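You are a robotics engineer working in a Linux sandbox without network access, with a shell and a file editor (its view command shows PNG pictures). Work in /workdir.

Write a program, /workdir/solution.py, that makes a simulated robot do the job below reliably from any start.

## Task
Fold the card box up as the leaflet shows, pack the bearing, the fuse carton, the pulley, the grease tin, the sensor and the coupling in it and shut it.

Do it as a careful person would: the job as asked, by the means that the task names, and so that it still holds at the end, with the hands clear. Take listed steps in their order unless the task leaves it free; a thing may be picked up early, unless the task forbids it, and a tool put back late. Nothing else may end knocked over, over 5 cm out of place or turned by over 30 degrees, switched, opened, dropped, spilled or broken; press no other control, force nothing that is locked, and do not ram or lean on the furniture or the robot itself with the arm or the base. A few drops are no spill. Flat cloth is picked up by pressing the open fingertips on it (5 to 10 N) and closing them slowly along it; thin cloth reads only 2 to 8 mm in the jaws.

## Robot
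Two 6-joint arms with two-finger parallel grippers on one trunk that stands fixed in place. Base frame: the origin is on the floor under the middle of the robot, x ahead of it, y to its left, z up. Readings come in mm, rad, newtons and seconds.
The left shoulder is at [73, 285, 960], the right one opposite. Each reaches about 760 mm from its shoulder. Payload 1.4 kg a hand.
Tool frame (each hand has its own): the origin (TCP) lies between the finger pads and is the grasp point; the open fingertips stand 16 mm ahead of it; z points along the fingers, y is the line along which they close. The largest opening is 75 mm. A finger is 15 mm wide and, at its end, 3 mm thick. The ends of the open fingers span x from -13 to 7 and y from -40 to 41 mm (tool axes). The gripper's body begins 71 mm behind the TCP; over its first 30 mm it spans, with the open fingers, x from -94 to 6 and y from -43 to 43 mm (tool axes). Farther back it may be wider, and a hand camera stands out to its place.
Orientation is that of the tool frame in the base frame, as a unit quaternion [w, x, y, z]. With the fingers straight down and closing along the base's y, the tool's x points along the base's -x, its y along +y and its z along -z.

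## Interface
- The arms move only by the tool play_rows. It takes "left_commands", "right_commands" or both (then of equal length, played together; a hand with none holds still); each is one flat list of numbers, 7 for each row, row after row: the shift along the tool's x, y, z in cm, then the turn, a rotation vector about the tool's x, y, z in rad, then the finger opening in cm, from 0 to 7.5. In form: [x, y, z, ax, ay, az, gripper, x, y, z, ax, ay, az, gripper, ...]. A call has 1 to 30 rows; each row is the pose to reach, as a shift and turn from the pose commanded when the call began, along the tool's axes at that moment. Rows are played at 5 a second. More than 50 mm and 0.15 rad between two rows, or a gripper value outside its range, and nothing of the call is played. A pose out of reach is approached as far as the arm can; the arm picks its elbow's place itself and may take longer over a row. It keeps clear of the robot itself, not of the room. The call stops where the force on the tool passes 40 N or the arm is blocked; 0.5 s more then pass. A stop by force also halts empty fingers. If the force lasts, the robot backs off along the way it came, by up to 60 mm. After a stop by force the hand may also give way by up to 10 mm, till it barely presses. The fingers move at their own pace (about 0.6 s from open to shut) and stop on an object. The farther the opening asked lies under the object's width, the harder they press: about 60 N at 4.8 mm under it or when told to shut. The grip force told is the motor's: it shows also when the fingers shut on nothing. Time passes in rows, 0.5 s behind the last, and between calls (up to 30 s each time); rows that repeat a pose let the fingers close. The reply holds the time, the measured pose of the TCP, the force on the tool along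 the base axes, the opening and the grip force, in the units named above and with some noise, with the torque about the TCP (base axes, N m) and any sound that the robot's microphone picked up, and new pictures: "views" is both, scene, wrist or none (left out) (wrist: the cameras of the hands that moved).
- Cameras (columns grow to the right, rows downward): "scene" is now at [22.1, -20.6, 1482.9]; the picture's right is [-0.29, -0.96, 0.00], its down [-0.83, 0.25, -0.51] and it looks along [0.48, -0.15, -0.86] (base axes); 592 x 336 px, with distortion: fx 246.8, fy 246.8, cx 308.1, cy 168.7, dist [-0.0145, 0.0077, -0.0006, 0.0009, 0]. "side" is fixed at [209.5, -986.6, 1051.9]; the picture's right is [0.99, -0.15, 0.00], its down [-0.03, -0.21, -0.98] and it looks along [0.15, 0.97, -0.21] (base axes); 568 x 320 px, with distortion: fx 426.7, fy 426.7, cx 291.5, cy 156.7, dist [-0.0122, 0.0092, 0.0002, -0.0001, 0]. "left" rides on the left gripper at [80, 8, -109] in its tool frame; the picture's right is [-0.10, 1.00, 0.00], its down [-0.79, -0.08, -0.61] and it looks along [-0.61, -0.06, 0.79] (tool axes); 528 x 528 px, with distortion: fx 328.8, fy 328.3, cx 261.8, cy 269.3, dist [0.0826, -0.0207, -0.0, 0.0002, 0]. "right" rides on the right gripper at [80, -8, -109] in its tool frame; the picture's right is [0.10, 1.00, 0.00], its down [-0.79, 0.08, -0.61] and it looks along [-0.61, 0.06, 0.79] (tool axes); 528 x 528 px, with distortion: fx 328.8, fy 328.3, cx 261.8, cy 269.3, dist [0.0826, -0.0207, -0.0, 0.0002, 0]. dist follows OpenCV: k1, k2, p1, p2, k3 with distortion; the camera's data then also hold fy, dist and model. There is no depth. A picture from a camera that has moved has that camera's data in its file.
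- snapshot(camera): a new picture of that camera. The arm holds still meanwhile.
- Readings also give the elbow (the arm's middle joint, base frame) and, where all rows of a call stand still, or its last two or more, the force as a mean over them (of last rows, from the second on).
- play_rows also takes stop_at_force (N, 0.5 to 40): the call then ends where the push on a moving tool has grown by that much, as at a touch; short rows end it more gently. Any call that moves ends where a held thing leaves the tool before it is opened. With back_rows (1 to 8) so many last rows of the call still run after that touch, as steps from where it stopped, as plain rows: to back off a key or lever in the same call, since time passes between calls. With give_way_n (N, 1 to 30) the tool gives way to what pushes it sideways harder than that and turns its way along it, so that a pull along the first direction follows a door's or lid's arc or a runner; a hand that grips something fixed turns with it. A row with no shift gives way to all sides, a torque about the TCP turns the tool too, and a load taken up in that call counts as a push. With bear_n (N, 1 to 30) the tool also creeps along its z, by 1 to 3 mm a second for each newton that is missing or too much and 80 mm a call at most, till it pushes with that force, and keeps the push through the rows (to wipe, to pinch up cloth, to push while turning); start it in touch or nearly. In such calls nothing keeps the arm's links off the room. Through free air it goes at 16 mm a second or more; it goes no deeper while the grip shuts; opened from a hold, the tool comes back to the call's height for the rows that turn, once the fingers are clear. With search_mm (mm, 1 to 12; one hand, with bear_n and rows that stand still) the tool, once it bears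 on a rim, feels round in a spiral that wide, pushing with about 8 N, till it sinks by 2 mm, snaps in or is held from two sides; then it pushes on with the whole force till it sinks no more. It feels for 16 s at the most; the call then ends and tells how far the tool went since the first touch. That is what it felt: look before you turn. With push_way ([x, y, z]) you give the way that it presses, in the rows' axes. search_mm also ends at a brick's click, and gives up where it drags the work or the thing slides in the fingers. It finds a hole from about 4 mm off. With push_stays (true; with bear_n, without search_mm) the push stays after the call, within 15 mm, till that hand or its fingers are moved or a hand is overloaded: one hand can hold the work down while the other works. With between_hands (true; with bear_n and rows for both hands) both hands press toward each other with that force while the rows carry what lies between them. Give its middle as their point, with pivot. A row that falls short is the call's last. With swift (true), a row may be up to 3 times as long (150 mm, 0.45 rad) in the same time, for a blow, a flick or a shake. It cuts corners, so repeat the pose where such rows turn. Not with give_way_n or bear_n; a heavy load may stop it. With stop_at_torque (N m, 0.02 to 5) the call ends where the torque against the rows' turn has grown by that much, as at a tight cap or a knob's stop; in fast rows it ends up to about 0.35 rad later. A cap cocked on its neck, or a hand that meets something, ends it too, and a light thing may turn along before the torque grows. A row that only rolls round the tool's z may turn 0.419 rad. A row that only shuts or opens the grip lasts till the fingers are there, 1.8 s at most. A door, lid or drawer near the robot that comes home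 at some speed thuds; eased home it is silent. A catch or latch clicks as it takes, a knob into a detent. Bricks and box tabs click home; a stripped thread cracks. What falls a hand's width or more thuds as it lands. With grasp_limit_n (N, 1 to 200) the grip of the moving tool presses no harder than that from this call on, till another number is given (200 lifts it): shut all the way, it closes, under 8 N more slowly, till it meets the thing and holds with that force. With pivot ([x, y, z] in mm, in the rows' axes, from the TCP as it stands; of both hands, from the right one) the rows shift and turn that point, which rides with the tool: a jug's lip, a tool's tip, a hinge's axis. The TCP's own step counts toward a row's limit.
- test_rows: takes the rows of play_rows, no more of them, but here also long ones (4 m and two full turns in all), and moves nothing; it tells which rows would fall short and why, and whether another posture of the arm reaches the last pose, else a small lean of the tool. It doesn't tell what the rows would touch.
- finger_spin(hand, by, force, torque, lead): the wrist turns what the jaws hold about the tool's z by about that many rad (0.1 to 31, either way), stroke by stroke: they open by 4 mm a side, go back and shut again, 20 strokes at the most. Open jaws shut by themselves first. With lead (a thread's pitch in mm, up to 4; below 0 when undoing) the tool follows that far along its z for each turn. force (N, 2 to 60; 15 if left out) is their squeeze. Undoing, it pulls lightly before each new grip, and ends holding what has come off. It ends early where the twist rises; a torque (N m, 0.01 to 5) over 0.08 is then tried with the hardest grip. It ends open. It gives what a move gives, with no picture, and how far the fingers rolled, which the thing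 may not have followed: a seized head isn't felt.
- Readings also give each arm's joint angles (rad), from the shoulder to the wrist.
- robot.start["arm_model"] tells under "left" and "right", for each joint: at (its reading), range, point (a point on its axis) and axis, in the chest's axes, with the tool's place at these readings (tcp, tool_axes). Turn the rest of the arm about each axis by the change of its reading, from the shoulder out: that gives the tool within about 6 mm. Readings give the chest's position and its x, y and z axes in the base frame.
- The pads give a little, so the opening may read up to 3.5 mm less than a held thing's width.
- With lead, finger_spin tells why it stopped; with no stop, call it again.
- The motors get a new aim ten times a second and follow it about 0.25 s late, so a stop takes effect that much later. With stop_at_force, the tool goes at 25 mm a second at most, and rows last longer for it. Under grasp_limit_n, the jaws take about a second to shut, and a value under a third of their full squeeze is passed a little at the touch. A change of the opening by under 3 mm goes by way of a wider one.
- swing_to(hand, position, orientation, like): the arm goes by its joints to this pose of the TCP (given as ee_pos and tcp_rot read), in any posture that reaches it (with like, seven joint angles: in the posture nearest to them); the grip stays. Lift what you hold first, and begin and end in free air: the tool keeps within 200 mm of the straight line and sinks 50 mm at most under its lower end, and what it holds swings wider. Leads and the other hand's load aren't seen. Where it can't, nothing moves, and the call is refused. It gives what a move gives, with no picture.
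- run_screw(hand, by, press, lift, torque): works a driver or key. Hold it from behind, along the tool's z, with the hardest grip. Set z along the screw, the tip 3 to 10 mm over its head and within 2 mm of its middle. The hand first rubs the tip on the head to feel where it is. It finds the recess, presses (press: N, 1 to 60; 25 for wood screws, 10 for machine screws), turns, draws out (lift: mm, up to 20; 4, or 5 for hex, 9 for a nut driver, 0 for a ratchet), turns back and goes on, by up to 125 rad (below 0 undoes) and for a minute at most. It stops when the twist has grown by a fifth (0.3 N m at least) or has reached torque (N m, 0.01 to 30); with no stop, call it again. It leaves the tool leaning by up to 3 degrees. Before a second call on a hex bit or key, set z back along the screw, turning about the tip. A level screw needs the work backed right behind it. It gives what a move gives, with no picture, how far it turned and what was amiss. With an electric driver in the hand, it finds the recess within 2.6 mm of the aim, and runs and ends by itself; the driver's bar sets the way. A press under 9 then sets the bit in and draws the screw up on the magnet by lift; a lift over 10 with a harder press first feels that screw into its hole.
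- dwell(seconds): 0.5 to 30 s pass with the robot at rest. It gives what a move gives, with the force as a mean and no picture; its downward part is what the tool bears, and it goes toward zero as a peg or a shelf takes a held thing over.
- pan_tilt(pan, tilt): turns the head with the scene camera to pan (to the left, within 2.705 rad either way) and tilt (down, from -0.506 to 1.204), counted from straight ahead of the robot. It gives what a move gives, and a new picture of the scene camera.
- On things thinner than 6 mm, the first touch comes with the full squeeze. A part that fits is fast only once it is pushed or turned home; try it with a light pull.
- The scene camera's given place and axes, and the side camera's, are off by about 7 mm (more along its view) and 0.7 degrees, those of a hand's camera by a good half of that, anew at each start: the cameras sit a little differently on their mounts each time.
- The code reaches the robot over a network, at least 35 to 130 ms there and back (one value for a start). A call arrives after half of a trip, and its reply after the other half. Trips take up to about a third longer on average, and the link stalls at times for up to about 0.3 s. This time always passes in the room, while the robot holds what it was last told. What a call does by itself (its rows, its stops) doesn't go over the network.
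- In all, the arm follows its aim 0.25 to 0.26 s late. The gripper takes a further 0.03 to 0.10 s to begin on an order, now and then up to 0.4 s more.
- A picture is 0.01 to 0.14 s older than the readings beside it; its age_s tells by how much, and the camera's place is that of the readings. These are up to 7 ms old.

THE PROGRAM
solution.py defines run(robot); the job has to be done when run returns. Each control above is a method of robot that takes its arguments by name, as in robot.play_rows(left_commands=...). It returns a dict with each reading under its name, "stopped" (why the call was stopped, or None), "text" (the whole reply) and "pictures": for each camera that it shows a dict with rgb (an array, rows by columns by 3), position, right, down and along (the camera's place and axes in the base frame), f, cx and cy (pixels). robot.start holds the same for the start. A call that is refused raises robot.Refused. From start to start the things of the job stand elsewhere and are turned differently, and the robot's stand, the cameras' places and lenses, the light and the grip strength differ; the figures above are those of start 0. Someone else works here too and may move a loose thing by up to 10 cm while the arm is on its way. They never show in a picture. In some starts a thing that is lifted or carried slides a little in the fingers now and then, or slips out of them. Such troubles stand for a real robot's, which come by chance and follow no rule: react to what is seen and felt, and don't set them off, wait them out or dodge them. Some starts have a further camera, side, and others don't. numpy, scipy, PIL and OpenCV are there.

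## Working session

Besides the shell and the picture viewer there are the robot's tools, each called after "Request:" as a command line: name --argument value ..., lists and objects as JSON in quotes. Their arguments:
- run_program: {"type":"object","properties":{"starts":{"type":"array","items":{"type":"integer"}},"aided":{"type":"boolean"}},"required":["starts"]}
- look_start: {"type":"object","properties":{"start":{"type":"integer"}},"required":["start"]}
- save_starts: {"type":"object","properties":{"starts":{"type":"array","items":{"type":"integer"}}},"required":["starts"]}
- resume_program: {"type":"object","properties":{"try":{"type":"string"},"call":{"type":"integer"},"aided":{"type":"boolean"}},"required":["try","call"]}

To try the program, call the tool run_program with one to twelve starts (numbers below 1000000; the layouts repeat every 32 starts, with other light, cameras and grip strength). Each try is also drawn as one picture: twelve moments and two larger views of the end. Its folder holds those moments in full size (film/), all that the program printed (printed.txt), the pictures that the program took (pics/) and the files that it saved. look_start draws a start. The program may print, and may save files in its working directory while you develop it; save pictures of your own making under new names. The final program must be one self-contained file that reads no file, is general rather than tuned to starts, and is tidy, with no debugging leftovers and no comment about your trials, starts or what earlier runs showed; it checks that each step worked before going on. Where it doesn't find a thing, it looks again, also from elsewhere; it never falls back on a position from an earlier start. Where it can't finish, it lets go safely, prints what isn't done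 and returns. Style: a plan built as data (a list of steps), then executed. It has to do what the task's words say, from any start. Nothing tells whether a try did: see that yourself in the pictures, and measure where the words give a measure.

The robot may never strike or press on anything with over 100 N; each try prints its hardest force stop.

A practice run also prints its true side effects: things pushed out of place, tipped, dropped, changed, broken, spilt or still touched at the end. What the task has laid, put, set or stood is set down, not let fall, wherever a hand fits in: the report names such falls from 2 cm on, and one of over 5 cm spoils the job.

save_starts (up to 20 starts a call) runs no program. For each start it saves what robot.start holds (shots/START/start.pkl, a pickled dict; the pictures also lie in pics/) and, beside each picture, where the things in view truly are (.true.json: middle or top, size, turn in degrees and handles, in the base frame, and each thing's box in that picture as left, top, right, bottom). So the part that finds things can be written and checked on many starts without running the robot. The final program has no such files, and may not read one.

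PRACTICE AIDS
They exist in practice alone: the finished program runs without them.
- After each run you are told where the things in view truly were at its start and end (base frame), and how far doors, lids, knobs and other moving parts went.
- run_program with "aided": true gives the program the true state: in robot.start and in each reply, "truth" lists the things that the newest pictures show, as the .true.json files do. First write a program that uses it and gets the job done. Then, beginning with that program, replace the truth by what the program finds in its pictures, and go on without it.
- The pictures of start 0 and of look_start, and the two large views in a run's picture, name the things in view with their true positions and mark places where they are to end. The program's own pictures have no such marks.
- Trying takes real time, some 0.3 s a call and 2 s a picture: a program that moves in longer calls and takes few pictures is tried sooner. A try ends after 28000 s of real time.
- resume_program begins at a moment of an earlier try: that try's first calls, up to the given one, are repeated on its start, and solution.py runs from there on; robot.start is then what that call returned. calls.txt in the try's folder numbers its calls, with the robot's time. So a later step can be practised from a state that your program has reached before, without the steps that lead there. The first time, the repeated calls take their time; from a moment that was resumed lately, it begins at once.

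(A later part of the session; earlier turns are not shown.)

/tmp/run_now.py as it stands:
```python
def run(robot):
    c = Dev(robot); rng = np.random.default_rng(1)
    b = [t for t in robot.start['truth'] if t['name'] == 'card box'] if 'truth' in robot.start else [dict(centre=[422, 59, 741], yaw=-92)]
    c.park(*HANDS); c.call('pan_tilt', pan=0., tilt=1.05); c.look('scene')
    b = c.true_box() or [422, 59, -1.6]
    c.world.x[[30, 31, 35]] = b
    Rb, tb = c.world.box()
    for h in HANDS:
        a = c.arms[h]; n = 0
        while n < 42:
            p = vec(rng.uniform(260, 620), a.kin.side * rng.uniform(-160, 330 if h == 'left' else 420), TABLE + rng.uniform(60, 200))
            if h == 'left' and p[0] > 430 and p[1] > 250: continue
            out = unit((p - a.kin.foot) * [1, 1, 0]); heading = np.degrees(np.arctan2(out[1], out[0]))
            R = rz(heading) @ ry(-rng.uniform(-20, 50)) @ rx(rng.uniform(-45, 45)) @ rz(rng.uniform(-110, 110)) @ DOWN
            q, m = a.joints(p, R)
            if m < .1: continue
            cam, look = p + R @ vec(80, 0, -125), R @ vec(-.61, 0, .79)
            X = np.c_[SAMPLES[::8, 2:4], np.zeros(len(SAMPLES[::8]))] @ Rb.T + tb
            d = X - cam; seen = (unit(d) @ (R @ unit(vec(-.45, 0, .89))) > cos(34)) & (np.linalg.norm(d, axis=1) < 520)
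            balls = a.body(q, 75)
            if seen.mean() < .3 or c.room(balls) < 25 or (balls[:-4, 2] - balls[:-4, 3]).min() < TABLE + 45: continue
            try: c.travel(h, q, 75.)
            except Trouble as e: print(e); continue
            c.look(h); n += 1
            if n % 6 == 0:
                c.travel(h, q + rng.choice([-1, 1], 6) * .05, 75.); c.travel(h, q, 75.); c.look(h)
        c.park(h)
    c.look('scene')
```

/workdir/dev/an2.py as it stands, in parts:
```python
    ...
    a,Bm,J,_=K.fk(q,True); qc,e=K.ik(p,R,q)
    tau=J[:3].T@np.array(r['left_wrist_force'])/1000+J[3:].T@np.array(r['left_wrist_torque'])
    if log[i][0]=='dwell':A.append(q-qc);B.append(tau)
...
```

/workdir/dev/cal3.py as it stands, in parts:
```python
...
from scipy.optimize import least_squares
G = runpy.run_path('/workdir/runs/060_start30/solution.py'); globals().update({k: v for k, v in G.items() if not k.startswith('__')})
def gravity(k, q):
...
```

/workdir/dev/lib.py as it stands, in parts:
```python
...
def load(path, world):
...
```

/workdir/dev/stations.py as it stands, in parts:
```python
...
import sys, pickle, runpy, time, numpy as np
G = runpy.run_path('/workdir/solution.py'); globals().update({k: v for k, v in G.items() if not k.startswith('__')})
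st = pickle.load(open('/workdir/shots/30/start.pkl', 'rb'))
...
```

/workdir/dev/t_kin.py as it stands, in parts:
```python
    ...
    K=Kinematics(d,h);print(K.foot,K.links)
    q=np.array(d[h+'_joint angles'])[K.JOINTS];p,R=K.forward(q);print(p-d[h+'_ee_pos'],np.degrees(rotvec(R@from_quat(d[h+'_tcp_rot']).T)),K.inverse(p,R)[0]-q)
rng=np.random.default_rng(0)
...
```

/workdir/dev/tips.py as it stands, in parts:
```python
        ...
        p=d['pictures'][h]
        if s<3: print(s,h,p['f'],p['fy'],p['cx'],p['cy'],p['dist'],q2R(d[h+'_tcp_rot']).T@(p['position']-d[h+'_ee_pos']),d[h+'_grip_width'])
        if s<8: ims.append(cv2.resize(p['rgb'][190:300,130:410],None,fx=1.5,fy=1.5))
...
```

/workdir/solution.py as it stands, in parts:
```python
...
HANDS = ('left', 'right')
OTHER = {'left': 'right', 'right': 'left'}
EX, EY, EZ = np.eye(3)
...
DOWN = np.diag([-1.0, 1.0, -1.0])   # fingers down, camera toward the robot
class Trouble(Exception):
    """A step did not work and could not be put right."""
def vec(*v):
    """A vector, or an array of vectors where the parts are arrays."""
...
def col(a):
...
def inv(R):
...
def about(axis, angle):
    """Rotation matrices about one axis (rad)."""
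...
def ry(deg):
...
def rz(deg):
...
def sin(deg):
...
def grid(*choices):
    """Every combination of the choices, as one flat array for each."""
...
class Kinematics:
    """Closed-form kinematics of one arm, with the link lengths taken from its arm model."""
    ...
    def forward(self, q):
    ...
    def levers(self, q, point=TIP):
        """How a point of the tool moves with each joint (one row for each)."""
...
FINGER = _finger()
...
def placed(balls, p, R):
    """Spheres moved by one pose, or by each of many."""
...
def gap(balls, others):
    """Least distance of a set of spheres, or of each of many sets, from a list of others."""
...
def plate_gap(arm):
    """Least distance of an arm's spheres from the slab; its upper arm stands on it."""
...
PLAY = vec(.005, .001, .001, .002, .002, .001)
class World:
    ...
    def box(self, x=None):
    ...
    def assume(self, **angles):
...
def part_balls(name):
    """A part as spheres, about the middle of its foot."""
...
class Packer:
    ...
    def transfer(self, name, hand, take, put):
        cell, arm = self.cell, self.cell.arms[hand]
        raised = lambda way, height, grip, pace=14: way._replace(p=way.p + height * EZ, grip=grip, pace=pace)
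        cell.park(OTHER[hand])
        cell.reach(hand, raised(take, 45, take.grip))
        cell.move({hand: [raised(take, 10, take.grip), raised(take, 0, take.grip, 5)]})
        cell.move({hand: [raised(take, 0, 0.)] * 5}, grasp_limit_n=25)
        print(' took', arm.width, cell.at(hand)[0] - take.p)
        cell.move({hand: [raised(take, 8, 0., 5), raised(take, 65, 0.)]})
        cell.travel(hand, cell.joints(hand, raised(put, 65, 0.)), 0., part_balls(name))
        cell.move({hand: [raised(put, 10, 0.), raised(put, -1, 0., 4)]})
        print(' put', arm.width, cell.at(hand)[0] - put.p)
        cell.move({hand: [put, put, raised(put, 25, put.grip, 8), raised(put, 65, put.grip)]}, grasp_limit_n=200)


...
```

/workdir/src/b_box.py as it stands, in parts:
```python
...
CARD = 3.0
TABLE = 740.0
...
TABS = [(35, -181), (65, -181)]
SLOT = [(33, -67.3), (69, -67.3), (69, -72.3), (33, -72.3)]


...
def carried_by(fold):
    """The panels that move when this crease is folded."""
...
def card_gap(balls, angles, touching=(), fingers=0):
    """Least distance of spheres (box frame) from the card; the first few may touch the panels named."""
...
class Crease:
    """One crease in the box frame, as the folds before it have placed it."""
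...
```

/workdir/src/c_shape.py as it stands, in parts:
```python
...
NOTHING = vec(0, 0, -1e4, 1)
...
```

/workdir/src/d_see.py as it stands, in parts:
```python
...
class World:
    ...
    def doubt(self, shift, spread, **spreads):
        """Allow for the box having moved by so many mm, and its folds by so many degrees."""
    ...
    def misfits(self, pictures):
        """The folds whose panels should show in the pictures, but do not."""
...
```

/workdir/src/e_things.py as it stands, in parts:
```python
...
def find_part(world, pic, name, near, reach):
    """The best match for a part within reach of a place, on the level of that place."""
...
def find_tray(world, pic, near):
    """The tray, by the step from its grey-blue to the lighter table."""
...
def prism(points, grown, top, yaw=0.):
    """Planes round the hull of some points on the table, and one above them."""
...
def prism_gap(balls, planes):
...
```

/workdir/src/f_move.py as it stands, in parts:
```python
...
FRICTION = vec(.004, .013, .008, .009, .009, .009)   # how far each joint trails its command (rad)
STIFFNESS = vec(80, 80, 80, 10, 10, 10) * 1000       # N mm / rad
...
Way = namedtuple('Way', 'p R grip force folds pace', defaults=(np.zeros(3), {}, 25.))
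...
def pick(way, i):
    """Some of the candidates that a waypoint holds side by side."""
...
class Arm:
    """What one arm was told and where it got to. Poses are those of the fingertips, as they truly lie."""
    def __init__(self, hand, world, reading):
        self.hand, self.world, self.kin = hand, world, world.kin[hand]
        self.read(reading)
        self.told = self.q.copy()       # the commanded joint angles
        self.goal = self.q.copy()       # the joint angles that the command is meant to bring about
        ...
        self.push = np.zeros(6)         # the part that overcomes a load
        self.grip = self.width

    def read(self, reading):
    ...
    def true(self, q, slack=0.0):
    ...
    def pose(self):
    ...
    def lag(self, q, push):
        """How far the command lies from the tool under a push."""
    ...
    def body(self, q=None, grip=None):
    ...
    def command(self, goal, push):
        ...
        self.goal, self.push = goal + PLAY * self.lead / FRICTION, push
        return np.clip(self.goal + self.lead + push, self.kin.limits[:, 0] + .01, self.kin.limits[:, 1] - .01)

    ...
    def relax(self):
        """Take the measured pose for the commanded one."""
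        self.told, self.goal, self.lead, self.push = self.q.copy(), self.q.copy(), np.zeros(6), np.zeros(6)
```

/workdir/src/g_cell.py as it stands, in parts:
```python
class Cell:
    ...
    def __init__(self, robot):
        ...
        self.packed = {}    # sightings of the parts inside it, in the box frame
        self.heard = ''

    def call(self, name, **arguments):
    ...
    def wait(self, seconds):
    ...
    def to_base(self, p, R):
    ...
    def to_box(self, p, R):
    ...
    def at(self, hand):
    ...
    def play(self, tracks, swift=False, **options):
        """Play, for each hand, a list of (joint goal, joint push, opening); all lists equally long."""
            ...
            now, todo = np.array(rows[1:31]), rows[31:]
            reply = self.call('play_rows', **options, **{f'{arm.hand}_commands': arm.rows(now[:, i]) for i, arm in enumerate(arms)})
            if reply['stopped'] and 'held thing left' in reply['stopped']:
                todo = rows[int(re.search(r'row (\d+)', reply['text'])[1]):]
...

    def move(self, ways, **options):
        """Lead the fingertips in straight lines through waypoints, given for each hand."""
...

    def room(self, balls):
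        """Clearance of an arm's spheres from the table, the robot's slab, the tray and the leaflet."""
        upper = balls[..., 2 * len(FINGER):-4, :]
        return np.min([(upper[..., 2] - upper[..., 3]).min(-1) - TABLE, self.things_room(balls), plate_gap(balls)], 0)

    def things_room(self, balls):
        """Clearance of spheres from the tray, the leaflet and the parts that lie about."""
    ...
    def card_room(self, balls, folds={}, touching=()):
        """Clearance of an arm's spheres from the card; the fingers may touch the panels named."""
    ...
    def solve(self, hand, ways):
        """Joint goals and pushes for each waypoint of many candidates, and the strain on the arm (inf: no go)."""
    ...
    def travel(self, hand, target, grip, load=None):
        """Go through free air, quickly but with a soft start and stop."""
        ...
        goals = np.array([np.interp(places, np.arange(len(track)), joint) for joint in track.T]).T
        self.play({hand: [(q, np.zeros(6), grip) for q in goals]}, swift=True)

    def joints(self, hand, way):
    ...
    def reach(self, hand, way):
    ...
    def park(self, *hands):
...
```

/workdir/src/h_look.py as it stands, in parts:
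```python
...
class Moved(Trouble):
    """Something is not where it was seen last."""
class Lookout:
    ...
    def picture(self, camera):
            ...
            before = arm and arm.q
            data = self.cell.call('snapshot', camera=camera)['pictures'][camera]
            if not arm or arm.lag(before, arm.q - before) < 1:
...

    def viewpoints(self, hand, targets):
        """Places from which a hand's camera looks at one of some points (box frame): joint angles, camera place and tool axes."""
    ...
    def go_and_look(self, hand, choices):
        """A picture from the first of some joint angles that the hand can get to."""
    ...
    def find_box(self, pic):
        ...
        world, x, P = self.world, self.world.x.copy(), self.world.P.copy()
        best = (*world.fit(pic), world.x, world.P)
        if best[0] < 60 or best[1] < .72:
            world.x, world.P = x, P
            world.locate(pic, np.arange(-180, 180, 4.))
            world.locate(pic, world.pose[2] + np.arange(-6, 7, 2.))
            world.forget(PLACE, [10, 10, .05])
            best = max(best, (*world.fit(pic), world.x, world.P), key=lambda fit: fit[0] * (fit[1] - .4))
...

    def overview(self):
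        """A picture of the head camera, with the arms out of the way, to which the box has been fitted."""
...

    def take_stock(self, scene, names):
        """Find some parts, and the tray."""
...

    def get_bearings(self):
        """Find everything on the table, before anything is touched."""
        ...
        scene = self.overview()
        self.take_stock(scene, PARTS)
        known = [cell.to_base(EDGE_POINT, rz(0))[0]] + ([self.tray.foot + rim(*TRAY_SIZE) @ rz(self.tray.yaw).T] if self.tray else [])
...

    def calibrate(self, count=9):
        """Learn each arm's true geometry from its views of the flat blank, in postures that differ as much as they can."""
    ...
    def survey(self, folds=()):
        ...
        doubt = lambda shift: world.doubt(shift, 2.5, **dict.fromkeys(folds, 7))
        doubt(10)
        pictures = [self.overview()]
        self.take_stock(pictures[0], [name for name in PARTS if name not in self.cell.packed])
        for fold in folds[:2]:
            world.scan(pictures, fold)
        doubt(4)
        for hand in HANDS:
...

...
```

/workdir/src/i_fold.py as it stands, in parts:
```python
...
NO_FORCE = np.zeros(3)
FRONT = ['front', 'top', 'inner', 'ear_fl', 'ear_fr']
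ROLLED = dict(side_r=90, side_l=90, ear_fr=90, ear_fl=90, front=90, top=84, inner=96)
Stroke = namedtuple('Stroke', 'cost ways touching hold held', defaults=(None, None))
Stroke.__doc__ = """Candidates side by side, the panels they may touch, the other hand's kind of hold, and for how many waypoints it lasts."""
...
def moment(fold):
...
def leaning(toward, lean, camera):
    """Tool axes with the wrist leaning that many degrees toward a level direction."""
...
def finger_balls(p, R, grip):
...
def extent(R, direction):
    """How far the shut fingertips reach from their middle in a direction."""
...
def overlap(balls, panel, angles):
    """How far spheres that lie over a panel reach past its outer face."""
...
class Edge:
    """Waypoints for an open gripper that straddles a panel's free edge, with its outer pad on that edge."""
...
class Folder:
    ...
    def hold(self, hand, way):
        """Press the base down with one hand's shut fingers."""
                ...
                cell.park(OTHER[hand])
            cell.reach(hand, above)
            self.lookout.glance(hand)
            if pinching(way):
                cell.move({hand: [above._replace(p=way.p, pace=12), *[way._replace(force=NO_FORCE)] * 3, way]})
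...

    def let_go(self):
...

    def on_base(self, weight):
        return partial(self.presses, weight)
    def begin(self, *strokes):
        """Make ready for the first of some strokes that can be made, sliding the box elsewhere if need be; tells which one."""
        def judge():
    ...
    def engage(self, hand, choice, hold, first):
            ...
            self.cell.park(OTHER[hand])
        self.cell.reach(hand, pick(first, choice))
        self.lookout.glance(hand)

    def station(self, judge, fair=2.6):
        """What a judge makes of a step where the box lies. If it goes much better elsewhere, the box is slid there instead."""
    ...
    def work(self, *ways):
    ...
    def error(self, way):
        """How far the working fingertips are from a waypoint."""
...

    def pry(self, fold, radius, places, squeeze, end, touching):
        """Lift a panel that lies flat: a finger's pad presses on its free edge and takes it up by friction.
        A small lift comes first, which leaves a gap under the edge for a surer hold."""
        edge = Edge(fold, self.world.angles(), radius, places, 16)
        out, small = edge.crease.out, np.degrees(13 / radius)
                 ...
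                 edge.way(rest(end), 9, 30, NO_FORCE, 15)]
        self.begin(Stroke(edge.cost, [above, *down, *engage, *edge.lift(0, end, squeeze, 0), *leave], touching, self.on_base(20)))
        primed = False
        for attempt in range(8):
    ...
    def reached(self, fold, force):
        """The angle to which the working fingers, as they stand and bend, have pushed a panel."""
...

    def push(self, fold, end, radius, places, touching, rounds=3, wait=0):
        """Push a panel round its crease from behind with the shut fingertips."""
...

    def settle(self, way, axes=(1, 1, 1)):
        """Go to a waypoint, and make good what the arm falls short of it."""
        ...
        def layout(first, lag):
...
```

```bash
cd /workdir; cat > src/j_pack.py <<'EOF'


# ---------------------------------------------------------------------------------------------
# Packing
# ---------------------------------------------------------------------------------------------
GRASP_HEIGHT = 5.   # of the fingertips over what the part stands on
Grasp = namedtuple('Grasp', 'hand side tilt')


def raised(way, height, grip, pace=14.):
    return way._replace(p=way.p + height * EZ, grip=grip, pace=pace)


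class Packer:
    def __init__(self, cell, lookout, folder):
        self.cell, self.world, self.lookout, self.folder = cell, cell.world, lookout, folder

    def others(self, name):
        """Spheres of all the other parts, in the base frame."""
        return np.vstack([NOTHING, *(placed(part_balls(other), seen.foot, rz(seen.yaw)) for other, seen in self.cell.parts().items() if other != name)])

    def best(self, name, grasp, feet, yaws, cost, play):
        """The roomiest of many poses of a part (base frame) for a grasp with some play in the fingers: its price and waypoint."""
        cell, arm, others = self.cell, self.cell.arms[grasp.hand], self.others(name)
        R = rz(yaws + grasp.side) @ DOWN @ ry(grasp.tilt)
        tip = feet + (GRASP_HEIGHT + 5 * abs(sin(grasp.tilt))) * EZ + R[..., 2] * [7, 7, 0]
        way = Way(*cell.to_box(tip, R), min(PARTS[name][grasp.side % 180 == 0] + play, 75), pace=14)
        q, _, strain = cell.solve(grasp.hand, [way, raised(way, 30, 0), raised(way, 65, 0)])
        good = np.flatnonzero(np.isfinite(strain))
        good = good[np.argsort(cost[good] + strain[good])[:150]]
        if not len(good):
            return np.inf, None
        balls, part = arm.body(q[:, good], way.grip), placed(part_balls(name), feet[good], rz(yaws[good]))
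        room = np.min([gap(balls[0], others), gap(part, others) + 4, cell.room(balls, 2 * len(FINGER)).min(0), cell.card_room(balls, {}, ['base']).min(0)], 0)
        total = np.where(room > -1, cost[good] + strain[good] + np.square(np.maximum(10 - room, 0) / 6), np.inf)
        return total.min(), pick(way, good[total.argmin()])

    def slots(self, name, anywhere=False):
        """Poses for a part in the box (base frame), and what each costs."""
        part = PARTS[name]
        x, y = (range(-60, 61, 10), range(-40, 51, 10)) if anywhere else (part.slot[0] + vec(0, -4, 4), part.slot[1] + vec(0, -5, 5))
        x, y, yaw = grid(x, y, range(0, 360, 15 if part.length == part.width else 90 if anywhere else 10))
        half = np.abs(rim(part.length, part.width) @ inv(rz(yaw))).max(1)
        fits = (abs(x) + half[:, 0] < 82) & (y + half[:, 1] < 68) & (y - half[:, 1] > -55)
        cost = np.hypot(x - part.slot[0], y - part.slot[1]) / 20 + 2 * abs(sin(yaw)) * (part.length != part.width)
        return self.cell.to_base(vec(x, y, CARD)[fits], rz(0))[0], yaw[fits] + self.world.pose[2], cost[fits]

    def spare_places(self, name):
        """Poses for a part on the tray or the table, nearer to the robot."""
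        x, y, yaw = grid(range(300, 521, 30), range(-420, 0, 30), range(-90, 91, 30))
        feet = np.array([self.lookout.set_down(foot) for foot in vec(x, y, 0)])
        balls = placed(part_balls(name), feet, rz(yaw))
        inside = -np.max(balls[..., :3] @ self.cell.blocks['tray'][:-1, :3].T - self.cell.blocks['tray'][:-1, 3], (1, 2))
        free = ((inside > 30) | (prism_gap(balls, self.cell.blocks['tray']) > 20)) & (gap(balls, self.others(name)) > 22) & (x > 330)
        free &= card_gap(placed(balls - [*self.world.box()[1], 0], np.zeros(3), self.world.box()[0].T), self.world.angles()) > 50
        return feet[free], yaw[free], np.hypot(x - 400, y + 230)[free] / 200 + (inside[free] < 0)

    def plan(self, name, seen, places):
        """The best grasp to take a part from where it lies to one of some poses: price, grasp and the two waypoints."""
        disc = PARTS[name].length == PARTS[name].width
        turns, best = seen.yaw + np.arange(0, 360, 10 if disc else 360), (np.inf,)
        for tilt, hand, side in product((0, -10, 10, -20, 20, -28, -35, -42), HANDS[::-1], (0,) if disc else (0, 180, 90, 270)):
            grasp, price = Grasp(hand, side, tilt), abs(tilt) / 30 + (side % 180) / 120
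            if price + .2 < best[0]:
                first, take = self.best(name, grasp, seen.foot + 0 * col(turns), turns, 0 * turns, 30)
                if price + first < best[0]:
                    second, put = self.best(name, grasp, *places, 7)
                    best = min(best, (price + first + second, grasp, take, put), key=lambda plan: plan[0])
        return best

    def handiness(self):
        """How hard it is to reach the slots that are still empty, where the box lies."""
        return max(min(self.best(name, Grasp('right', 0, tilt), *self.slots(name), 7)[0] + abs(tilt) / 30 for tilt in (0, -20))
                   for name in PARTS if name not in self.cell.packed) + 1,

    def pack(self, name):
        """Take a part to its slot; one that lies too far off for that is first set down nearer."""
        cell = self.cell
        if name not in cell.lying:
            self.lookout.search(name)
        self.folder.station(self.handiness, 3.2)
        seen = cell.lying.pop(name)
        try:
            for _ in range(3):
                plans = (self.plan(name, seen, places()) for places in (partial(self.slots, name), partial(self.spare_places, name), partial(self.slots, name, True)))
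                _, grasp, take, put = next((plan for plan in plans if plan[0] < 4), (0, None, None, None))
                if not grasp:
                    raise Trouble(f'no hand can take the {name}')
                cell.park(OTHER[grasp.hand])
                cell.reach(grasp.hand, raised(take, 50, take.grip))
                planned, seen = seen, self.lookout.sight(grasp.hand, name, seen)
                if np.linalg.norm(seen.foot - planned.foot) < 8 and abs(sin(seen.yaw - planned.yaw)) < .2:
                    twist = rz((seen.yaw - planned.yaw + 90) % 180 - 90)
                    take = take._replace(p=take.p + (seen.foot - planned.foot) @ self.world.box()[0], R=twist @ take.R)
                    return self.transfer(name, grasp.hand, take, put)
            raise Moved(f'the {name} does not lie still')
        finally:
            if name not in cell.parts():
                cell.lying[name] = seen

    def transfer(self, name, hand, take, put):
        cell, arm = self.cell, self.cell.arms[hand]

        def check(moment):
            if arm.width < 12:
                raise Trouble(f'the {name} {moment}')

        cell.move({hand: [raised(take, 50, take.grip), raised(take, 14, take.grip)]})
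        cell.settle(hand)
        cell.move({hand: [raised(take, 0, take.grip, 5)]})
        cell.move({hand: [raised(take, 0, 0.)] * 5}, grasp_limit_n=30)
        self.note('took', hand, take)
        check('was missed')
        cell.load = hand
        cell.move({hand: [raised(take, 8, 0., 5), raised(take, 40, 0.)]})
        check('slipped out as it was lifted')
        cell.travel(hand, cell.joints(hand, raised(put, 65, 0.)), 0., part_balls(name))
        check('slipped out on the way')
        into_box = (abs(put.p[:2]) < 90).all()
        if into_box:
            self.lookout.glance(hand)
        cell.move({hand: [raised(put, 65, 0.), raised(put, 14, 0.)]})
        cell.settle(hand)
        cell.move({hand: [raised(put, -4, 0., 4)] * 2})
        self.note('put', hand, put)
        cell.load = None
        opened = max(put.grip, arm.width + 8)
        cell.move({hand: [*[raised(put, -2, opened)] * 2, raised(put, 25, opened, 8), raised(put, 65, opened), raised(put, 90, 75.)]}, grasp_limit_n=200)
        foot = cell.to_base(put.p - put.R[:, 2] * [7, 7, 0], put.R)[0]
        self.lookout.record(name, self.lookout.sight(hand, name, Sighting(0, self.lookout.set_down(foot), 0)))

    def note(self, *what):
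        pass
EOF
cat > src/k_plan.py <<'EOF'


# ---------------------------------------------------------------------------------------------
# The plan. A step tells what to do, how to see that it is done, which folds it changes, and at
# which distances ahead and turns of the box the arms can do it.
# ---------------------------------------------------------------------------------------------
Step = namedtuple('Step', 'what action done folds homes tries', defaults=(4,))


def build_plan(cell, folder, packer):
    def past(least, *folds):
        return lambda: sum(cell.world.angles()[fold] for fold in folds) > least

    def rolled():
        return past(80, 'front')() and past(165, 'top', 'inner')()

    def shut():
        return past(78, 'back')() and past(173, 'back', 'lid')()

    def unless_shut(done):
        return lambda: done() or shut()

    ahead, before_front = [(400, -90), (420, -100), (380, -75)], [(440, -108), (455, -100), (440, -80)]
    plan = []
    for side, name in (('side_r', 'right'), ('side_l', 'left')):
        plan += [Step(f'lift the {name} side', partial(folder.pry, side, 49.2, 11, 44), past(12, side), [side], ahead),
                 Step(f'raise the {name} side', partial(folder.push, side), past(72, side), [side], ahead)]
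    for ear, name in (('ear_br', 'back right'), ('ear_fr', 'front right'), ('ear_fl', 'front left'), ('ear_bl', 'back left')):
        plan += [Step(f'fold the {name} ear in', partial(folder.twist, ear), unless_shut(past(72, ear)), [ear], [(400, -95), (385, -105), (420, -90)])]
    plan += [
        Step('lift the front wall', partial(folder.pry, 'front', 101.2, 9, 40), past(8, 'front'), ['front', 'top'], before_front),
        Step('raise the front wall', folder.curl, lambda: past(28, 'front')() and past(30, 'top', 'inner')(), ['front', 'top', 'inner'], before_front),
        Step('roll the front wall over the ears', folder.roll, rolled, ['front', 'top', 'inner'], before_front),
        Step('raise the back wall', folder.raise_back, past(28, 'back'), ['back', 'lid'], [(445, -50), (450, -30), (420, -120)]),
        Step('bend the right wing', partial(folder.wring, 'wing_r'), unless_shut(past(86, 'wing_r')), ['wing_r', 'back'], [(490, 52), (475, 60), (490, 165)]),
        Step('bend the left wing', partial(folder.wring, 'wing_l'), unless_shut(past(86, 'wing_l')), ['wing_l', 'back'], [(475, 125), (455, 140)]),
        Step('bend the tuck', folder.bend_tuck, unless_shut(past(52, 'tuck')), ['tuck', 'back'], [(440, 15), (410, 10), (460, 25)])]
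    plan += [Step(f'pack the {name}', partial(packer.pack, name), partial(cell.packed.__contains__, name), [], [(385, -10), (385, -35), (400, 15)], 6) for name in PARTS]
    return plan + [Step('shut the lid', folder.shut, shut, ['back', 'lid', 'tuck'], [(410, 20), (435, 15), (400, -35)])]


def execute(plan, cell, lookout, folder):
    """Work on the first step that is not done, and look at the outcome, till all are done."""
    failures = Counter()
    while step := next((step for step in plan if not step.done()), None):
        if failures[step.what] >= step.tries:
            raise Trouble(f'could not {step.what}')
        folder.homes, cell.heard = step.homes, ''
        try:
            step.action()
            failures[step.what] += 1
            folder.let_go()
        except Trouble as trouble:
            failures[step.what] += .3 if isinstance(trouble, (Slid, Moved)) else 1
            print(f'{step.what}: {trouble}')
            folder.withdraw()
        lookout.survey(step.folds)
EOF
cat > /tmp/ed.py <<'EOF'
p='/workdir/src/g_cell.py'; s=open(p).read()
s=s.replace("        self.heard = ''\n","        self.load = None    # the hand that carries a part\n        self.heard = ''\n",1)
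s=s.replace("if reply['stopped'] and 'held thing left' in reply['stopped']:","if reply['stopped'] and 'held thing left' in reply['stopped'] and not self.load:")
s=s.replace('''    def room(self, balls):
        """Clearance of an arm's spheres from the table, the robot's slab, the tray and the leaflet."""''','''    def settle(self, hand):
        """Make good what an arm in free air falls short of its goal."""
        arm = self.arms[hand]
        for _ in range(2):
            if arm.lag(arm.q, arm.goal - arm.q) > 2:
                arm.trim = arm.trim + .8 * np.clip(arm.goal - arm.q, -.03, .03)
                self.play({hand: [(arm.goal - PLAY * arm.lead / FRICTION, arm.push, arm.grip)]})

    def parts(self):
        """Sightings of all parts in the base frame."""
        return {**self.lying, **{name: Sighting(seen.score, self.to_base(seen.foot, rz(0))[0], seen.yaw + self.world.pose[2]) for name, seen in self.packed.items()}}

    def room(self, balls, spared=0):
        """Clearance of an arm's spheres from the table, the robot's slab and, but for the first few, the things about."""''')
s=s.replace("self.things_room(balls), plate_gap(balls)]","self.things_room(balls[..., spared:, :]), plate_gap(balls)]")
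s=s.replace("        self.play({hand: [(q, np.zeros(6), grip) for q in goals]}, swift=True)\n","        arm.trim = np.zeros(6)\n        self.play({hand: [(q, np.zeros(6), grip) for q in goals]}, swift=True)\n")
open(p,'w').write(s)
p='/workdir/src/f_move.py'; s=open(p).read()
s=s.replace("        self.grip = self.width\n","        self.trim = np.zeros(6)         # the part that makes good what was left over\n        self.grip = self.width\n")
s=s.replace("self.goal + self.lead + push,","self.goal + self.lead + self.trim + push,")
s=s.replace("self.told, self.goal, self.lead, self.push = self.q.copy(), self.q.copy(), np.zeros(6), np.zeros(6)","self.told, self.goal, (self.lead, self.push, self.trim) = self.q.copy(), self.q.copy(), np.zeros((3, 6))")
open(p,'w').write(s)

p='/workdir/src/h_look.py'; s=open(p).read()
a=s.index("    def take_stock("); b=s.index("    def get_bearings(")
s=s[:a]+'''    def set_down(self, point):
        """The point of the box's base, the tray or the table that lies under a point."""
        foot = vec(*point[:2], TABLE)
        if (abs(self.cell.to_box(foot, rz(0))[0][:2]) < (90, 76)).all():
            return foot + CARD * EZ
        return foot + TRAY_FLOOR * EZ * (not self.tray or (abs((foot - self.tray.foot) @ rz(self.tray.yaw))[:2] < TRAY_SIZE / 2).all())

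    def record(self, name, seen):
        """Note a part as packed if it is inside the box's walls, and else as lying about."""
        cell, foot = self.cell, self.cell.to_box(seen.foot, rz(0))[0]
        cell.lying.pop(name, None)
        cell.packed.pop(name, None)
        if (abs(foot[:2]) < (78, 62)).all():
            cell.packed[name] = Sighting(seen.score, foot, seen.yaw - self.world.pose[2])
        else:
            cell.lying[name] = seen

    def spot(self, pic, name, near, reach):
        """A sighting of a part within reach of a place, or None."""
        seen = find_part(self.world, pic, name, near, reach)
        if seen.score > .25 and reach > 30:
            seen = find_part(self.world, pic, name, self.set_down(seen.foot), 15)
        return seen if seen.score > .45 else None

    def sight(self, hand, name, last):
        """Where a hand that hovers over a part sees it."""
        pic = self.picture(hand)
        seen = self.spot(pic, name, last.foot, 25) or self.spot(pic, name, last.foot, 130)
        if not seen:
            raise Moved(f'the {name} is not where it should be')
        return seen

    def search(self, name):
        """Look over the table with the hands for a part that the head does not see."""
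        cell = self.cell
        for place in [cell.world.box()[1], *(vec(x, y, TABLE) for y in (-150, -350, 50, 250, -520) for x in (480, 280))]:
            hand = HANDS[int(place[1] < 150)]
            q, _, R = self.viewpoints(hand, [cell.to_box(place, rz(0))[0]])
            for pic in self.go_and_look(hand, q[np.argsort(R[:, 2, 2])]):
                cell.park(hand)
                if seen := self.spot(pic, name, self.set_down(place), 190):
                    self.record(name, seen)
                    if name in cell.packed:
                        raise Moved(f'the {name} lies in the box')
                    return
        raise Trouble(f'the {name} is not to be found')

    def take_stock(self, scene):
        """Find the parts outside the box, and the tray."""
        cell = self.cell
        for name in PARTS:
            if name not in cell.packed:
                last = cell.lying.pop(name, None)
                seen = last and self.spot(scene, name, last.foot, 15) or self.spot(scene, name, vec(450, -100, TABLE + TRAY_FLOOR), 520)
                if seen:
                    self.record(name, seen)
        if self.tray or cell.lying:
            tray = find_tray(self.world, scene, self.tray.foot if self.tray else np.median([seen.foot for seen in cell.lying.values()], 0))
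            if tray.score > .5 or not self.tray:
                self.tray = tray
            cell.blocks['tray'] = prism(self.tray.foot + rim(*TRAY_SIZE) @ rz(self.tray.yaw).T, 2, TABLE + TRAY_RIM, self.tray.yaw)

'''+s[b:]
s=s.replace("self.take_stock(scene, PARTS)","self.take_stock(scene)").replace("self.take_stock(pictures[0], [name for name in PARTS if name not in self.cell.packed])","self.take_stock(pictures[0])")
s=s.replace("        doubt(10)\n        pictures = [self.overview()]\n        self.take_stock(pictures[0])\n","        doubt(10)\n        before, pictures = world.pose, [self.overview()]\n        self.take_stock(pictures[0])\n        if not folds and (abs(world.pose - before) < 4).all() and not world.misfits(pictures):\n            return\n")
s=s.replace("                    world.fit(pic)\n\n    def glance","                    world.fit(pic)\n        if not world.locked and all(abs(world.angles()[fold] - ROLLED[fold]) < 13 for fold in ('front', 'top', 'inner')):\n            world.assume(**ROLLED)\n            world.locked = list(ROLLED)\n\n    def glance")
open(p,'w').write(s)

p='/workdir/src/i_fold.py'; s=open(p).read()
s=s.replace("ROLLED = dict(side_r=90, side_l=90, ear_fr=90, ear_fl=90, front=90, top=84, inner=96)\n","")
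s=s.replace("def pry(self, fold, radius, places, squeeze, end, touching):","def pry(self, fold, radius, squeeze, end):")
s=s.replace("edge = Edge(fold, self.world.angles(), radius, places, 16)","edge = Edge(fold, self.world.angles(), radius, (0, -20, 20), 16)").replace("*leave], touching, self.on_base(20)))\n        primed","*leave], [*carried_by(fold), 'base'], self.on_base(20)))\n        primed")
a=s.index("    def push("); b=s.index("    def settle(")
s=s[:a]+'''    def push(self, fold, end=140, radius=38):
        """Push a side round its crease from behind with the shut fingertips, far enough for it to stay upright."""
        angles = self.world.angles()
        crease, start, settled = Crease(fold, angles), angles[fold], .59 * end
        place, lean, swing, roll = grid((0, -30, 30), (25, 35, 45), (-55, -30, 0, 30, 55), range(0, 360, 45))
        R, first = leaning(rz(swing) @ crease.out, lean, rz(roll) @ crease.out), max(start - 14, 6)

        def way(angle, share, pace=9.):
            ahead = crease.way(angle + 90)
            p = crease.at(angle, radius, place) - ahead * col(CARD / 2 + extent(R, ahead))
            if angle > 70:
                p -= ahead * col(np.maximum(0, overlap(finger_balls(p, R, 0), fold, {**angles, fold: angle})))
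            p[:, 2] = np.maximum(p[:, 2], 4 + extent(R, -EZ))
            return Way(p, R, 0., ahead * share * moment(fold) / radius, {fold: max(angle, start)}, pace)

        arc = [way(a, np.clip((a - start + 5) / 20, 0, 1), 12) for a in np.linspace(first, end - 7, 2 + int((end - first) / 16))]
        entry = arc[0]._replace(p=arc[0].p + 28 * crease.out, force=NO_FORCE, pace=15)
        leave = [way(a, share, 20)._replace(folds={fold: max(a, settled)}) for a, share in zip(np.linspace(end, settled - 22, 5)[1:], (.6, .3, 0, 0))]
        leave.append(leave[-1]._replace(p=leave[-1].p + 40 * EZ + 10 * crease.out))
        shank = (crease.at(end, radius, place) - way(end, 1).p) @ crease.way(end + 90) - extent(R, crease.way(end + 90))
        cost = abs(place) / 100 + .3 * (roll % 180 != 90) + shank / 8 + abs(lean - 35) / 40 + abs(swing) / 80
        self.begin(Stroke(cost, [entry._replace(p=entry.p + 40 * EZ), entry, *arc, way(end, 1), *leave], [fold], self.on_base(20)))
        self.work(entry, *arc)
        aimed = end - 7
        for _ in range(3):
            short = end - self.reached(fold, arc[-1].force)
            if short < 1.5:
                break
            aimed += min(short, 12)
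            self.work(way(aimed, 1))
        self.cell.wait(10)
        self.note(f'reached {self.reached(fold, arc[-1].force):.1f}', way(aimed, 1))
        self.work(*leave)
        self.world.assume(**{fold: settled})

'''+s[b:]
s=s.replace('''    def on_base(self''','''    def withdraw(self):
        """Bring both hands clear of whatever they touch; a part that one of them holds is set down first."""
        cell = self.cell
        for hand in sorted(HANDS, key=lambda hand: hand == self.holder):
            arm = cell.arms[hand]
            try:
                here = Way(*cell.at(hand), arm.grip, pace=12)
                if hand == cell.load and arm.width > 12:
                    cell.move({hand: [here._replace(p=vec(*here.p[:2], 8), pace=5)]}, stop_at_force=12)
            except Trouble:
                pass
            try:
                here = Way(*cell.at(hand), min(arm.width + 12, 75) if arm.width > 1.5 else 0., pace=12)
                if hand == cell.load or cell.card_room(arm.body(arm.q)) < 8:
                    cell.move({hand: [here, here, here._replace(p=here.p - 45 * here.R[:, 2] + 20 * EZ)]}, grasp_limit_n=200)
            except Trouble:
                pass
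        self.holder = cell.load = None

    def on_base(self''')
s=s.replace("        self.cell.reach(hand, pick(first, choice))\n        self.lookout.glance(hand)\n","        self.cell.reach(hand, pick(first, choice))\n        self.cell.settle(hand)\n        self.lookout.glance(hand)\n")
s=s.replace("            cell.reach(hand, above)\n","            cell.reach(hand, above)\n            cell.settle(hand)\n")
open(p,'w').write(s)
p='/workdir/src/b_box.py'; s=open(p).read()
s=s.replace("SLOT = [(33, -67.3), (69, -67.3), (69, -72.3), (33, -72.3)]\n","ROLLED = dict(side_r=90, side_l=90, ear_fr=90, ear_fl=90, front=90, top=84, inner=96)    # the folds that the tabs lock\n")
open(p,'w').write(s)
EOF
python3 /tmp/ed.py
cat > dev/x_dev.py <<'EOF'


import pickle, os, sys, time, glob
from PIL import Image
np.set_printoptions(precision=1, suppress=True, linewidth=200)
TRUTH = {'side_r': 'right side', 'side_l': 'left side', 'ear_fr': 'right front ear', 'ear_fl': 'left front ear', 'ear_br': 'right back ear', 'ear_bl': 'left back ear', 'front': 'front wall', 'top': 'wall top', 'inner': 'inner wall', 'back': 'back wall', 'lid': 'lid', 'wing_r': 'right lid wing', 'wing_l': 'left lid wing', 'tuck': 'lid flap'}
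SHORT = {'card box ' + v: k for k, v in TRUTH.items()}
LOG = []
def log(*a):
    with open('log.txt', 'a') as f: print(*a, file=f)
def ints(v): return '[' + ' '.join(str(int(round(a))) for a in v) + ']'


class Dev(Cell):
    calls = 0; time = 0; truth = []; known = {}; box = None

    def call(self, name, **kw):
        r = super().call(name, **kw); self.calls += 1
        extra = [l for l in r['text'].split('\n') if not l.startswith(('time_s', 'left_', 'right_', 'chest', 'head pan', 'taken', 'stops so')) and 'joints allow' not in l]
        if extra: log('   !!', self.calls, str(extra)[:200])
        self.truth = r.get('truth', [])
        self.known = {**self.known, **{SHORT[t['name']]: t['now'] for t in self.truth if t['name'] in SHORT}}
        for t in self.truth:
            if t['name'] == 'card box': self.box = [*t['centre'], t['yaw'], t['tilt']]
        if 'time_s' in r: self.time = r['time_s']
        return r

    def settle(self, hand):
        a = self.arms[hand]; e = a.q - a.goal; d = lambda: a.kin.forward(a.q)[0] - a.kin.forward(a.goal)[0]; d0 = d()
        super().settle(hand); log('   settle', hand, ints(e * 1000), ints(a.lead * 1000), d0, d())

    def told(self, folds=None):
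        now = {SHORT[t['name']]: t['now'] for t in self.truth if t['name'] in SHORT}
        return ' '.join(f'{k}:{v:.0f}' for k, v in now.items() if abs(v) > 1.5 and k not in self.world.locked and (not folds or k in folds)) + (f' box {ints(self.box)}' if self.box else '')


class DevLookout(Lookout):
    def picture(self, camera):
        pic = super().picture(camera); c = self.cell; d = c.reply['pictures'][camera]
        if not os.environ.get('DRY'):
            pickle.dump(dict(camera=camera, data={k: v for k, v in d.items() if k != 'rgb'}, jpg=cv2.imencode('.png', d['rgb'])[1], slack=pic.slack, truth=c.truth, x=self.world.x.copy(), P=np.float32(self.world.P), locked=self.world.locked,
                q={h: a.q.copy() for h, a in c.arms.items()}, width={h: a.width for h, a in c.arms.items()}, kin={h: self.world.kin[h].__dict__ for h in HANDS}), open(f'p{c.calls:03d}_{camera}.pkl', 'wb'))
        return pic

    def glance(self, hand):
        p = self.world.pose
        try: super().glance(hand)
        finally: log('   glance', self.cell.calls, hand, self.world.pose - p)

    def survey(self, folds=()):
        c = self.cell; c.known = {}; super().survey(folds); A = self.world.angles()
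        log(f'SURVEY {c.calls} t {c.time:.0f} cpu {time.process_time():.0f}', ints(self.world.pose), c.box and self.world.pose - np.array(c.box)[[0, 1, 3]], ' '.join(f'{k}:{v:.0f}' + (f'({c.known[k]:.0f})' if k in c.known else '') for k, v in A.items() if k not in self.world.locked and (abs(v) > 3 or abs(c.known.get(k, 0)) > 3)), 'lying', len(c.lying), 'packed', len(c.packed))
        if not os.environ.get('DRY'):
            keep = dict(calls=c.calls, world={k: v for k, v in self.world.__dict__.items() if k != 'kin'}, kin={h: self.world.kin[h].__dict__ for h in HANDS}, blocks=c.blocks, tray=tuple(self.tray),
                        lying={k: tuple(v) for k, v in c.lying.items()}, packed={k: tuple(v) for k, v in c.packed.items()}, arms={h: {k: v for k, v in a.__dict__.items() if k not in ('world', 'kin')} for h, a in c.arms.items()})
            pickle.dump(keep, open(f'state_{c.calls}.pkl', 'wb'))


def felt(c, hand):
    a = c.arms[hand]; J = a.kin.levers(a.q)
    return c.world.box()[0].T @ np.linalg.lstsq(J / STIFFNESS[:, None] / FRICTION[:, None], (a.told - a.q - a.lead - a.trim) / FRICTION, rcond=None)[0]


class DevFolder(Folder):
    def note(self, what, way):
        c = self.cell; log(f'  {c.calls} {what} at', ints(c.at(self.hand)[0]), 'err', ints(self.error(way)), 'felt', ints(felt(c, self.hand)), f'w {c.arms[self.hand].width:.1f}', *(('hold', ints(c.at(self.holder)[0] - self.holding.p)) if self.holder else ()), c.told())

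    def engage(self, hand, choice, hold, first):
        w = pick(first, choice)
        log(f'> {self.cell.calls} {hand} p', ints(w.p), 'z', ints(w.R[:, 2] * 100), 'x', ints(w.R[:, 0] * 100), *(('hold', ints(hold.p), ints(hold.R[:, 2] * 100), ints(hold.R[:, 0] * 100), round(hold.force[2])) if hold else ()))
        super().engage(hand, choice, hold, first)

    def station(self, judge, fair=2.6):
        def spy():
            v = judge(); tried.append(f'{ints(self.world.pose)}{v[0]:.1f}'); return v
        tried = []; t = time.process_time()
        try: return super().station(spy, fair)
        finally: log('  station', *tried[:12], len(tried), f'{time.process_time() - t:.1f}s')


class DevPacker(Packer):
    def note(self, what, hand, way):
        c = self.cell; log(f'  {c.calls} {what} {hand} at', ints(c.at(hand)[0]), 'err', ints(c.at(hand)[0] - way.p), 'z', ints(way.R[:, 2] * 100), f'w {c.arms[hand].width:.1f}')


def make(robot, path=None):
    if not path: c = Dev(robot)
    else:
        d = pickle.load(open(path, 'rb')); c = Dev.__new__(Dev); c.robot = robot; c.reply = robot.start; c.heard = ''; c.load = None; kin = {}
        for h in HANDS: kin[h] = Kinematics.__new__(Kinematics); kin[h].__dict__.update(d['kin'][h])
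        c.world = World(kin); c.world.__dict__.update(d['world']); c.calls = d['calls']; c.arms = {}; c.blocks = d['blocks']
        c.lying, c.packed = ({k: Sighting(*v) for k, v in d[n].items()} for n in ('lying', 'packed'))
        for h in HANDS:
            a = c.arms[h] = Arm.__new__(Arm); a.__dict__.update(d['arms'][h]); a.world = c.world; a.kin = kin[h]
            if robot.start['time_s'] > 0:
                q = a.q.copy(); a.read(robot.start)
                if np.abs(q - a.q).max() > .004: print('REPLAY DIFFERS', h, (a.q - q) * 1000); a.relax()
    l = DevLookout(c); f = DevFolder(c, l); p = DevPacker(c, l, f)
    if path: l.tray = Sighting(*d['tray'])
    def noted(step):
        def action(): log('==', step.what); step.action()
        return step._replace(action=action)
    return c, l, f, p, [noted(s) for s in build_plan(c, f, p)]


def job(robot, path=None, upto=None):
    c, l, f, p, plan = make(robot, path)
    global print
    say = print
    def print(*a): log('##', *a)
    if upto: plan = plan[:[s.what for s in plan].index(upto) + 1]
    try:
        if not path:
            l.get_bearings(); l.calibrate(); log('calibrated', c.calls, c.time, {k: ints(v.foot) for k, v in c.lying.items()}, l.tray); l.survey()
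        execute(plan, c, l, f); say('DONE', c.calls, c.time)
    except Trouble as e:
        say('FAILED', e, c.calls, c.time); log('FAILED', e)
    finally:
        print = say
EOF
cat > dev/mk.sh <<'EOF'
#!/bin/bash
cd /workdir; cat > /tmp/run_now.py; cat src/*.py dev/x_dev.py /tmp/run_now.py > solution.py; python3 -m py_compile solution.py
EOF
cat > dev/fake.py <<'EOF'
"""Dry run on a robot that follows its commands; the looks are replaced by the truth of a layout."""
import sys, os, re, pickle, runpy, json, glob, numpy as np, time
os.environ['DRY'] = '1'; S = sys.argv[1]; os.makedirs(f'/tmp/dry{S}', exist_ok=True); os.chdir(f'/tmp/dry{S}'); open('log.txt', 'w')
exec(compile(open('/workdir/solution.py').read(), 'solution.py', 'exec'))
st = pickle.load(open(f'/workdir/shots/{S}/start.pkl', 'rb'))
T = {t['name']: t for f in glob.glob(f'/workdir/shots/{S}/pics/*.true.json') for t in json.load(open(f))['things']}
class Fake:
    start = st; t = 0
    def reply(self):
        c = Fake.cell; r = dict(time_s=round(self.t, 1), text='time_s', stopped=None, pictures=st['pictures'], truth=[])
        for h, a in c.arms.items():
            q = np.zeros(7); q[a.kin.JOINTS] = a.goal
            r.update({h + '_joint angles': q, h + '_ee_pos': a.kin.forward(a.goal)[0], h + '_grip_width': max(a.grip, 30 * Fake.part), h + '_wrist_force': np.zeros(3), h + '_grasp_force': 0})
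        return r
    part = 0
    def play_rows(self, **kw):
        Fake.part = {30: 1, 200: 0}.get(kw.get('grasp_limit_n'), Fake.part)
        rows = [np.reshape(v, (-1, 7)) for k, v in kw.items() if k.endswith('commands')]; self.t += .2 * len(rows[0]) + .65; return self.reply()
    def dwell(self, seconds): self.t += seconds; return self.reply()
    def __getattr__(self, n): return lambda **kw: self.reply()
call = Dev.call
def spy(self, n, **kw): Fake.cell = self; self.heard = 'click'; return call(self, n, **kw)
Dev.call = spy
def bearings(self):
    c = self.cell; c.park(*HANDS); b = T['card box']; self.world.pose = (*b['centre'][:2], b['yaw'])
    c.lying = {n: Sighting(1, vec(*T[n]['centre'][:2], 744), T[n]['yaw']) for n in PARTS if n in T}
    G = {n: vec(a, b, 0) for n, (a, b) in zip(PARTS, [(-45, -80), (45, -80), (-45, 0), (45, 0), (-45, 80), (45, 80)])}
    if len(c.lying) < 2: raise Trouble('layout unknown')
    P = np.array([s.foot for s in c.lying.values()]); Q = np.array([G[n] for n in c.lying])
    yaw = min(np.arange(0, 360, 1.), key=lambda a: np.var(P - Q @ rz(a).T, 0).sum()); mid = (P - Q @ rz(yaw).T).mean(0)
    c.lying = {n: c.lying.get(n, Sighting(1, mid + rz(yaw) @ G[n], yaw)) for n in PARTS}
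    self.tray = Sighting(1, vec(*mid[:2], TABLE), yaw); c.blocks['tray'] = prism(self.tray.foot + rim(*TRAY_SIZE) @ rz(yaw).T, 2, 752, yaw)
    L = json.load(open('/workdir/dev/leaflets.json')).get(S, [645, 556, -70])
    c.blocks['leaflet'] = prism(vec(*L[:2], 0) + rim(424, 150) @ rz(L[2]).T, 20, 1015)
Lookout.get_bearings = bearings
World.fit = lambda self, pic: (100, 1.); World.scan = World.fit_fingers = lambda *a: None; World.misfits = lambda *a: []
Lookout.picture = lambda self, camera: self.cell.call('snapshot', camera=camera) and None; DevLookout.picture = Lookout.picture
Lookout.take_stock = lambda *a: None; Lookout.sight = lambda self, hand, name, last: last
t = time.time(); run(Fake()); print('cpu', time.time() - t)
EOF
echo '{}' > dev/leaflets.json
printf '\n\ndef run(robot):\n    job(robot)\n' | dev/mk.sh; export OMP_NUM_THREADS=1 OPENBLAS_NUM_THREADS=1; timeout 500 python3 -u dev/fake.py 30; grep -v "settle\|glance\|^  [0-9]" /tmp/dry30/log.txt | cut -c1-200
```

```text
Traceback (most recent call last):
  File "/workdir/dev/fake.py", line 39, in <module>
    t = time.time(); run(Fake()); print('cpu', time.time() - t)
                     ~~~^^^^^^^^
  File "solution.py", line 2394, in run
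  File "solution.py", line 2385, in job
  File "solution.py", line 2281, in log
TypeError: print() got an unexpected keyword argument 'file'
```

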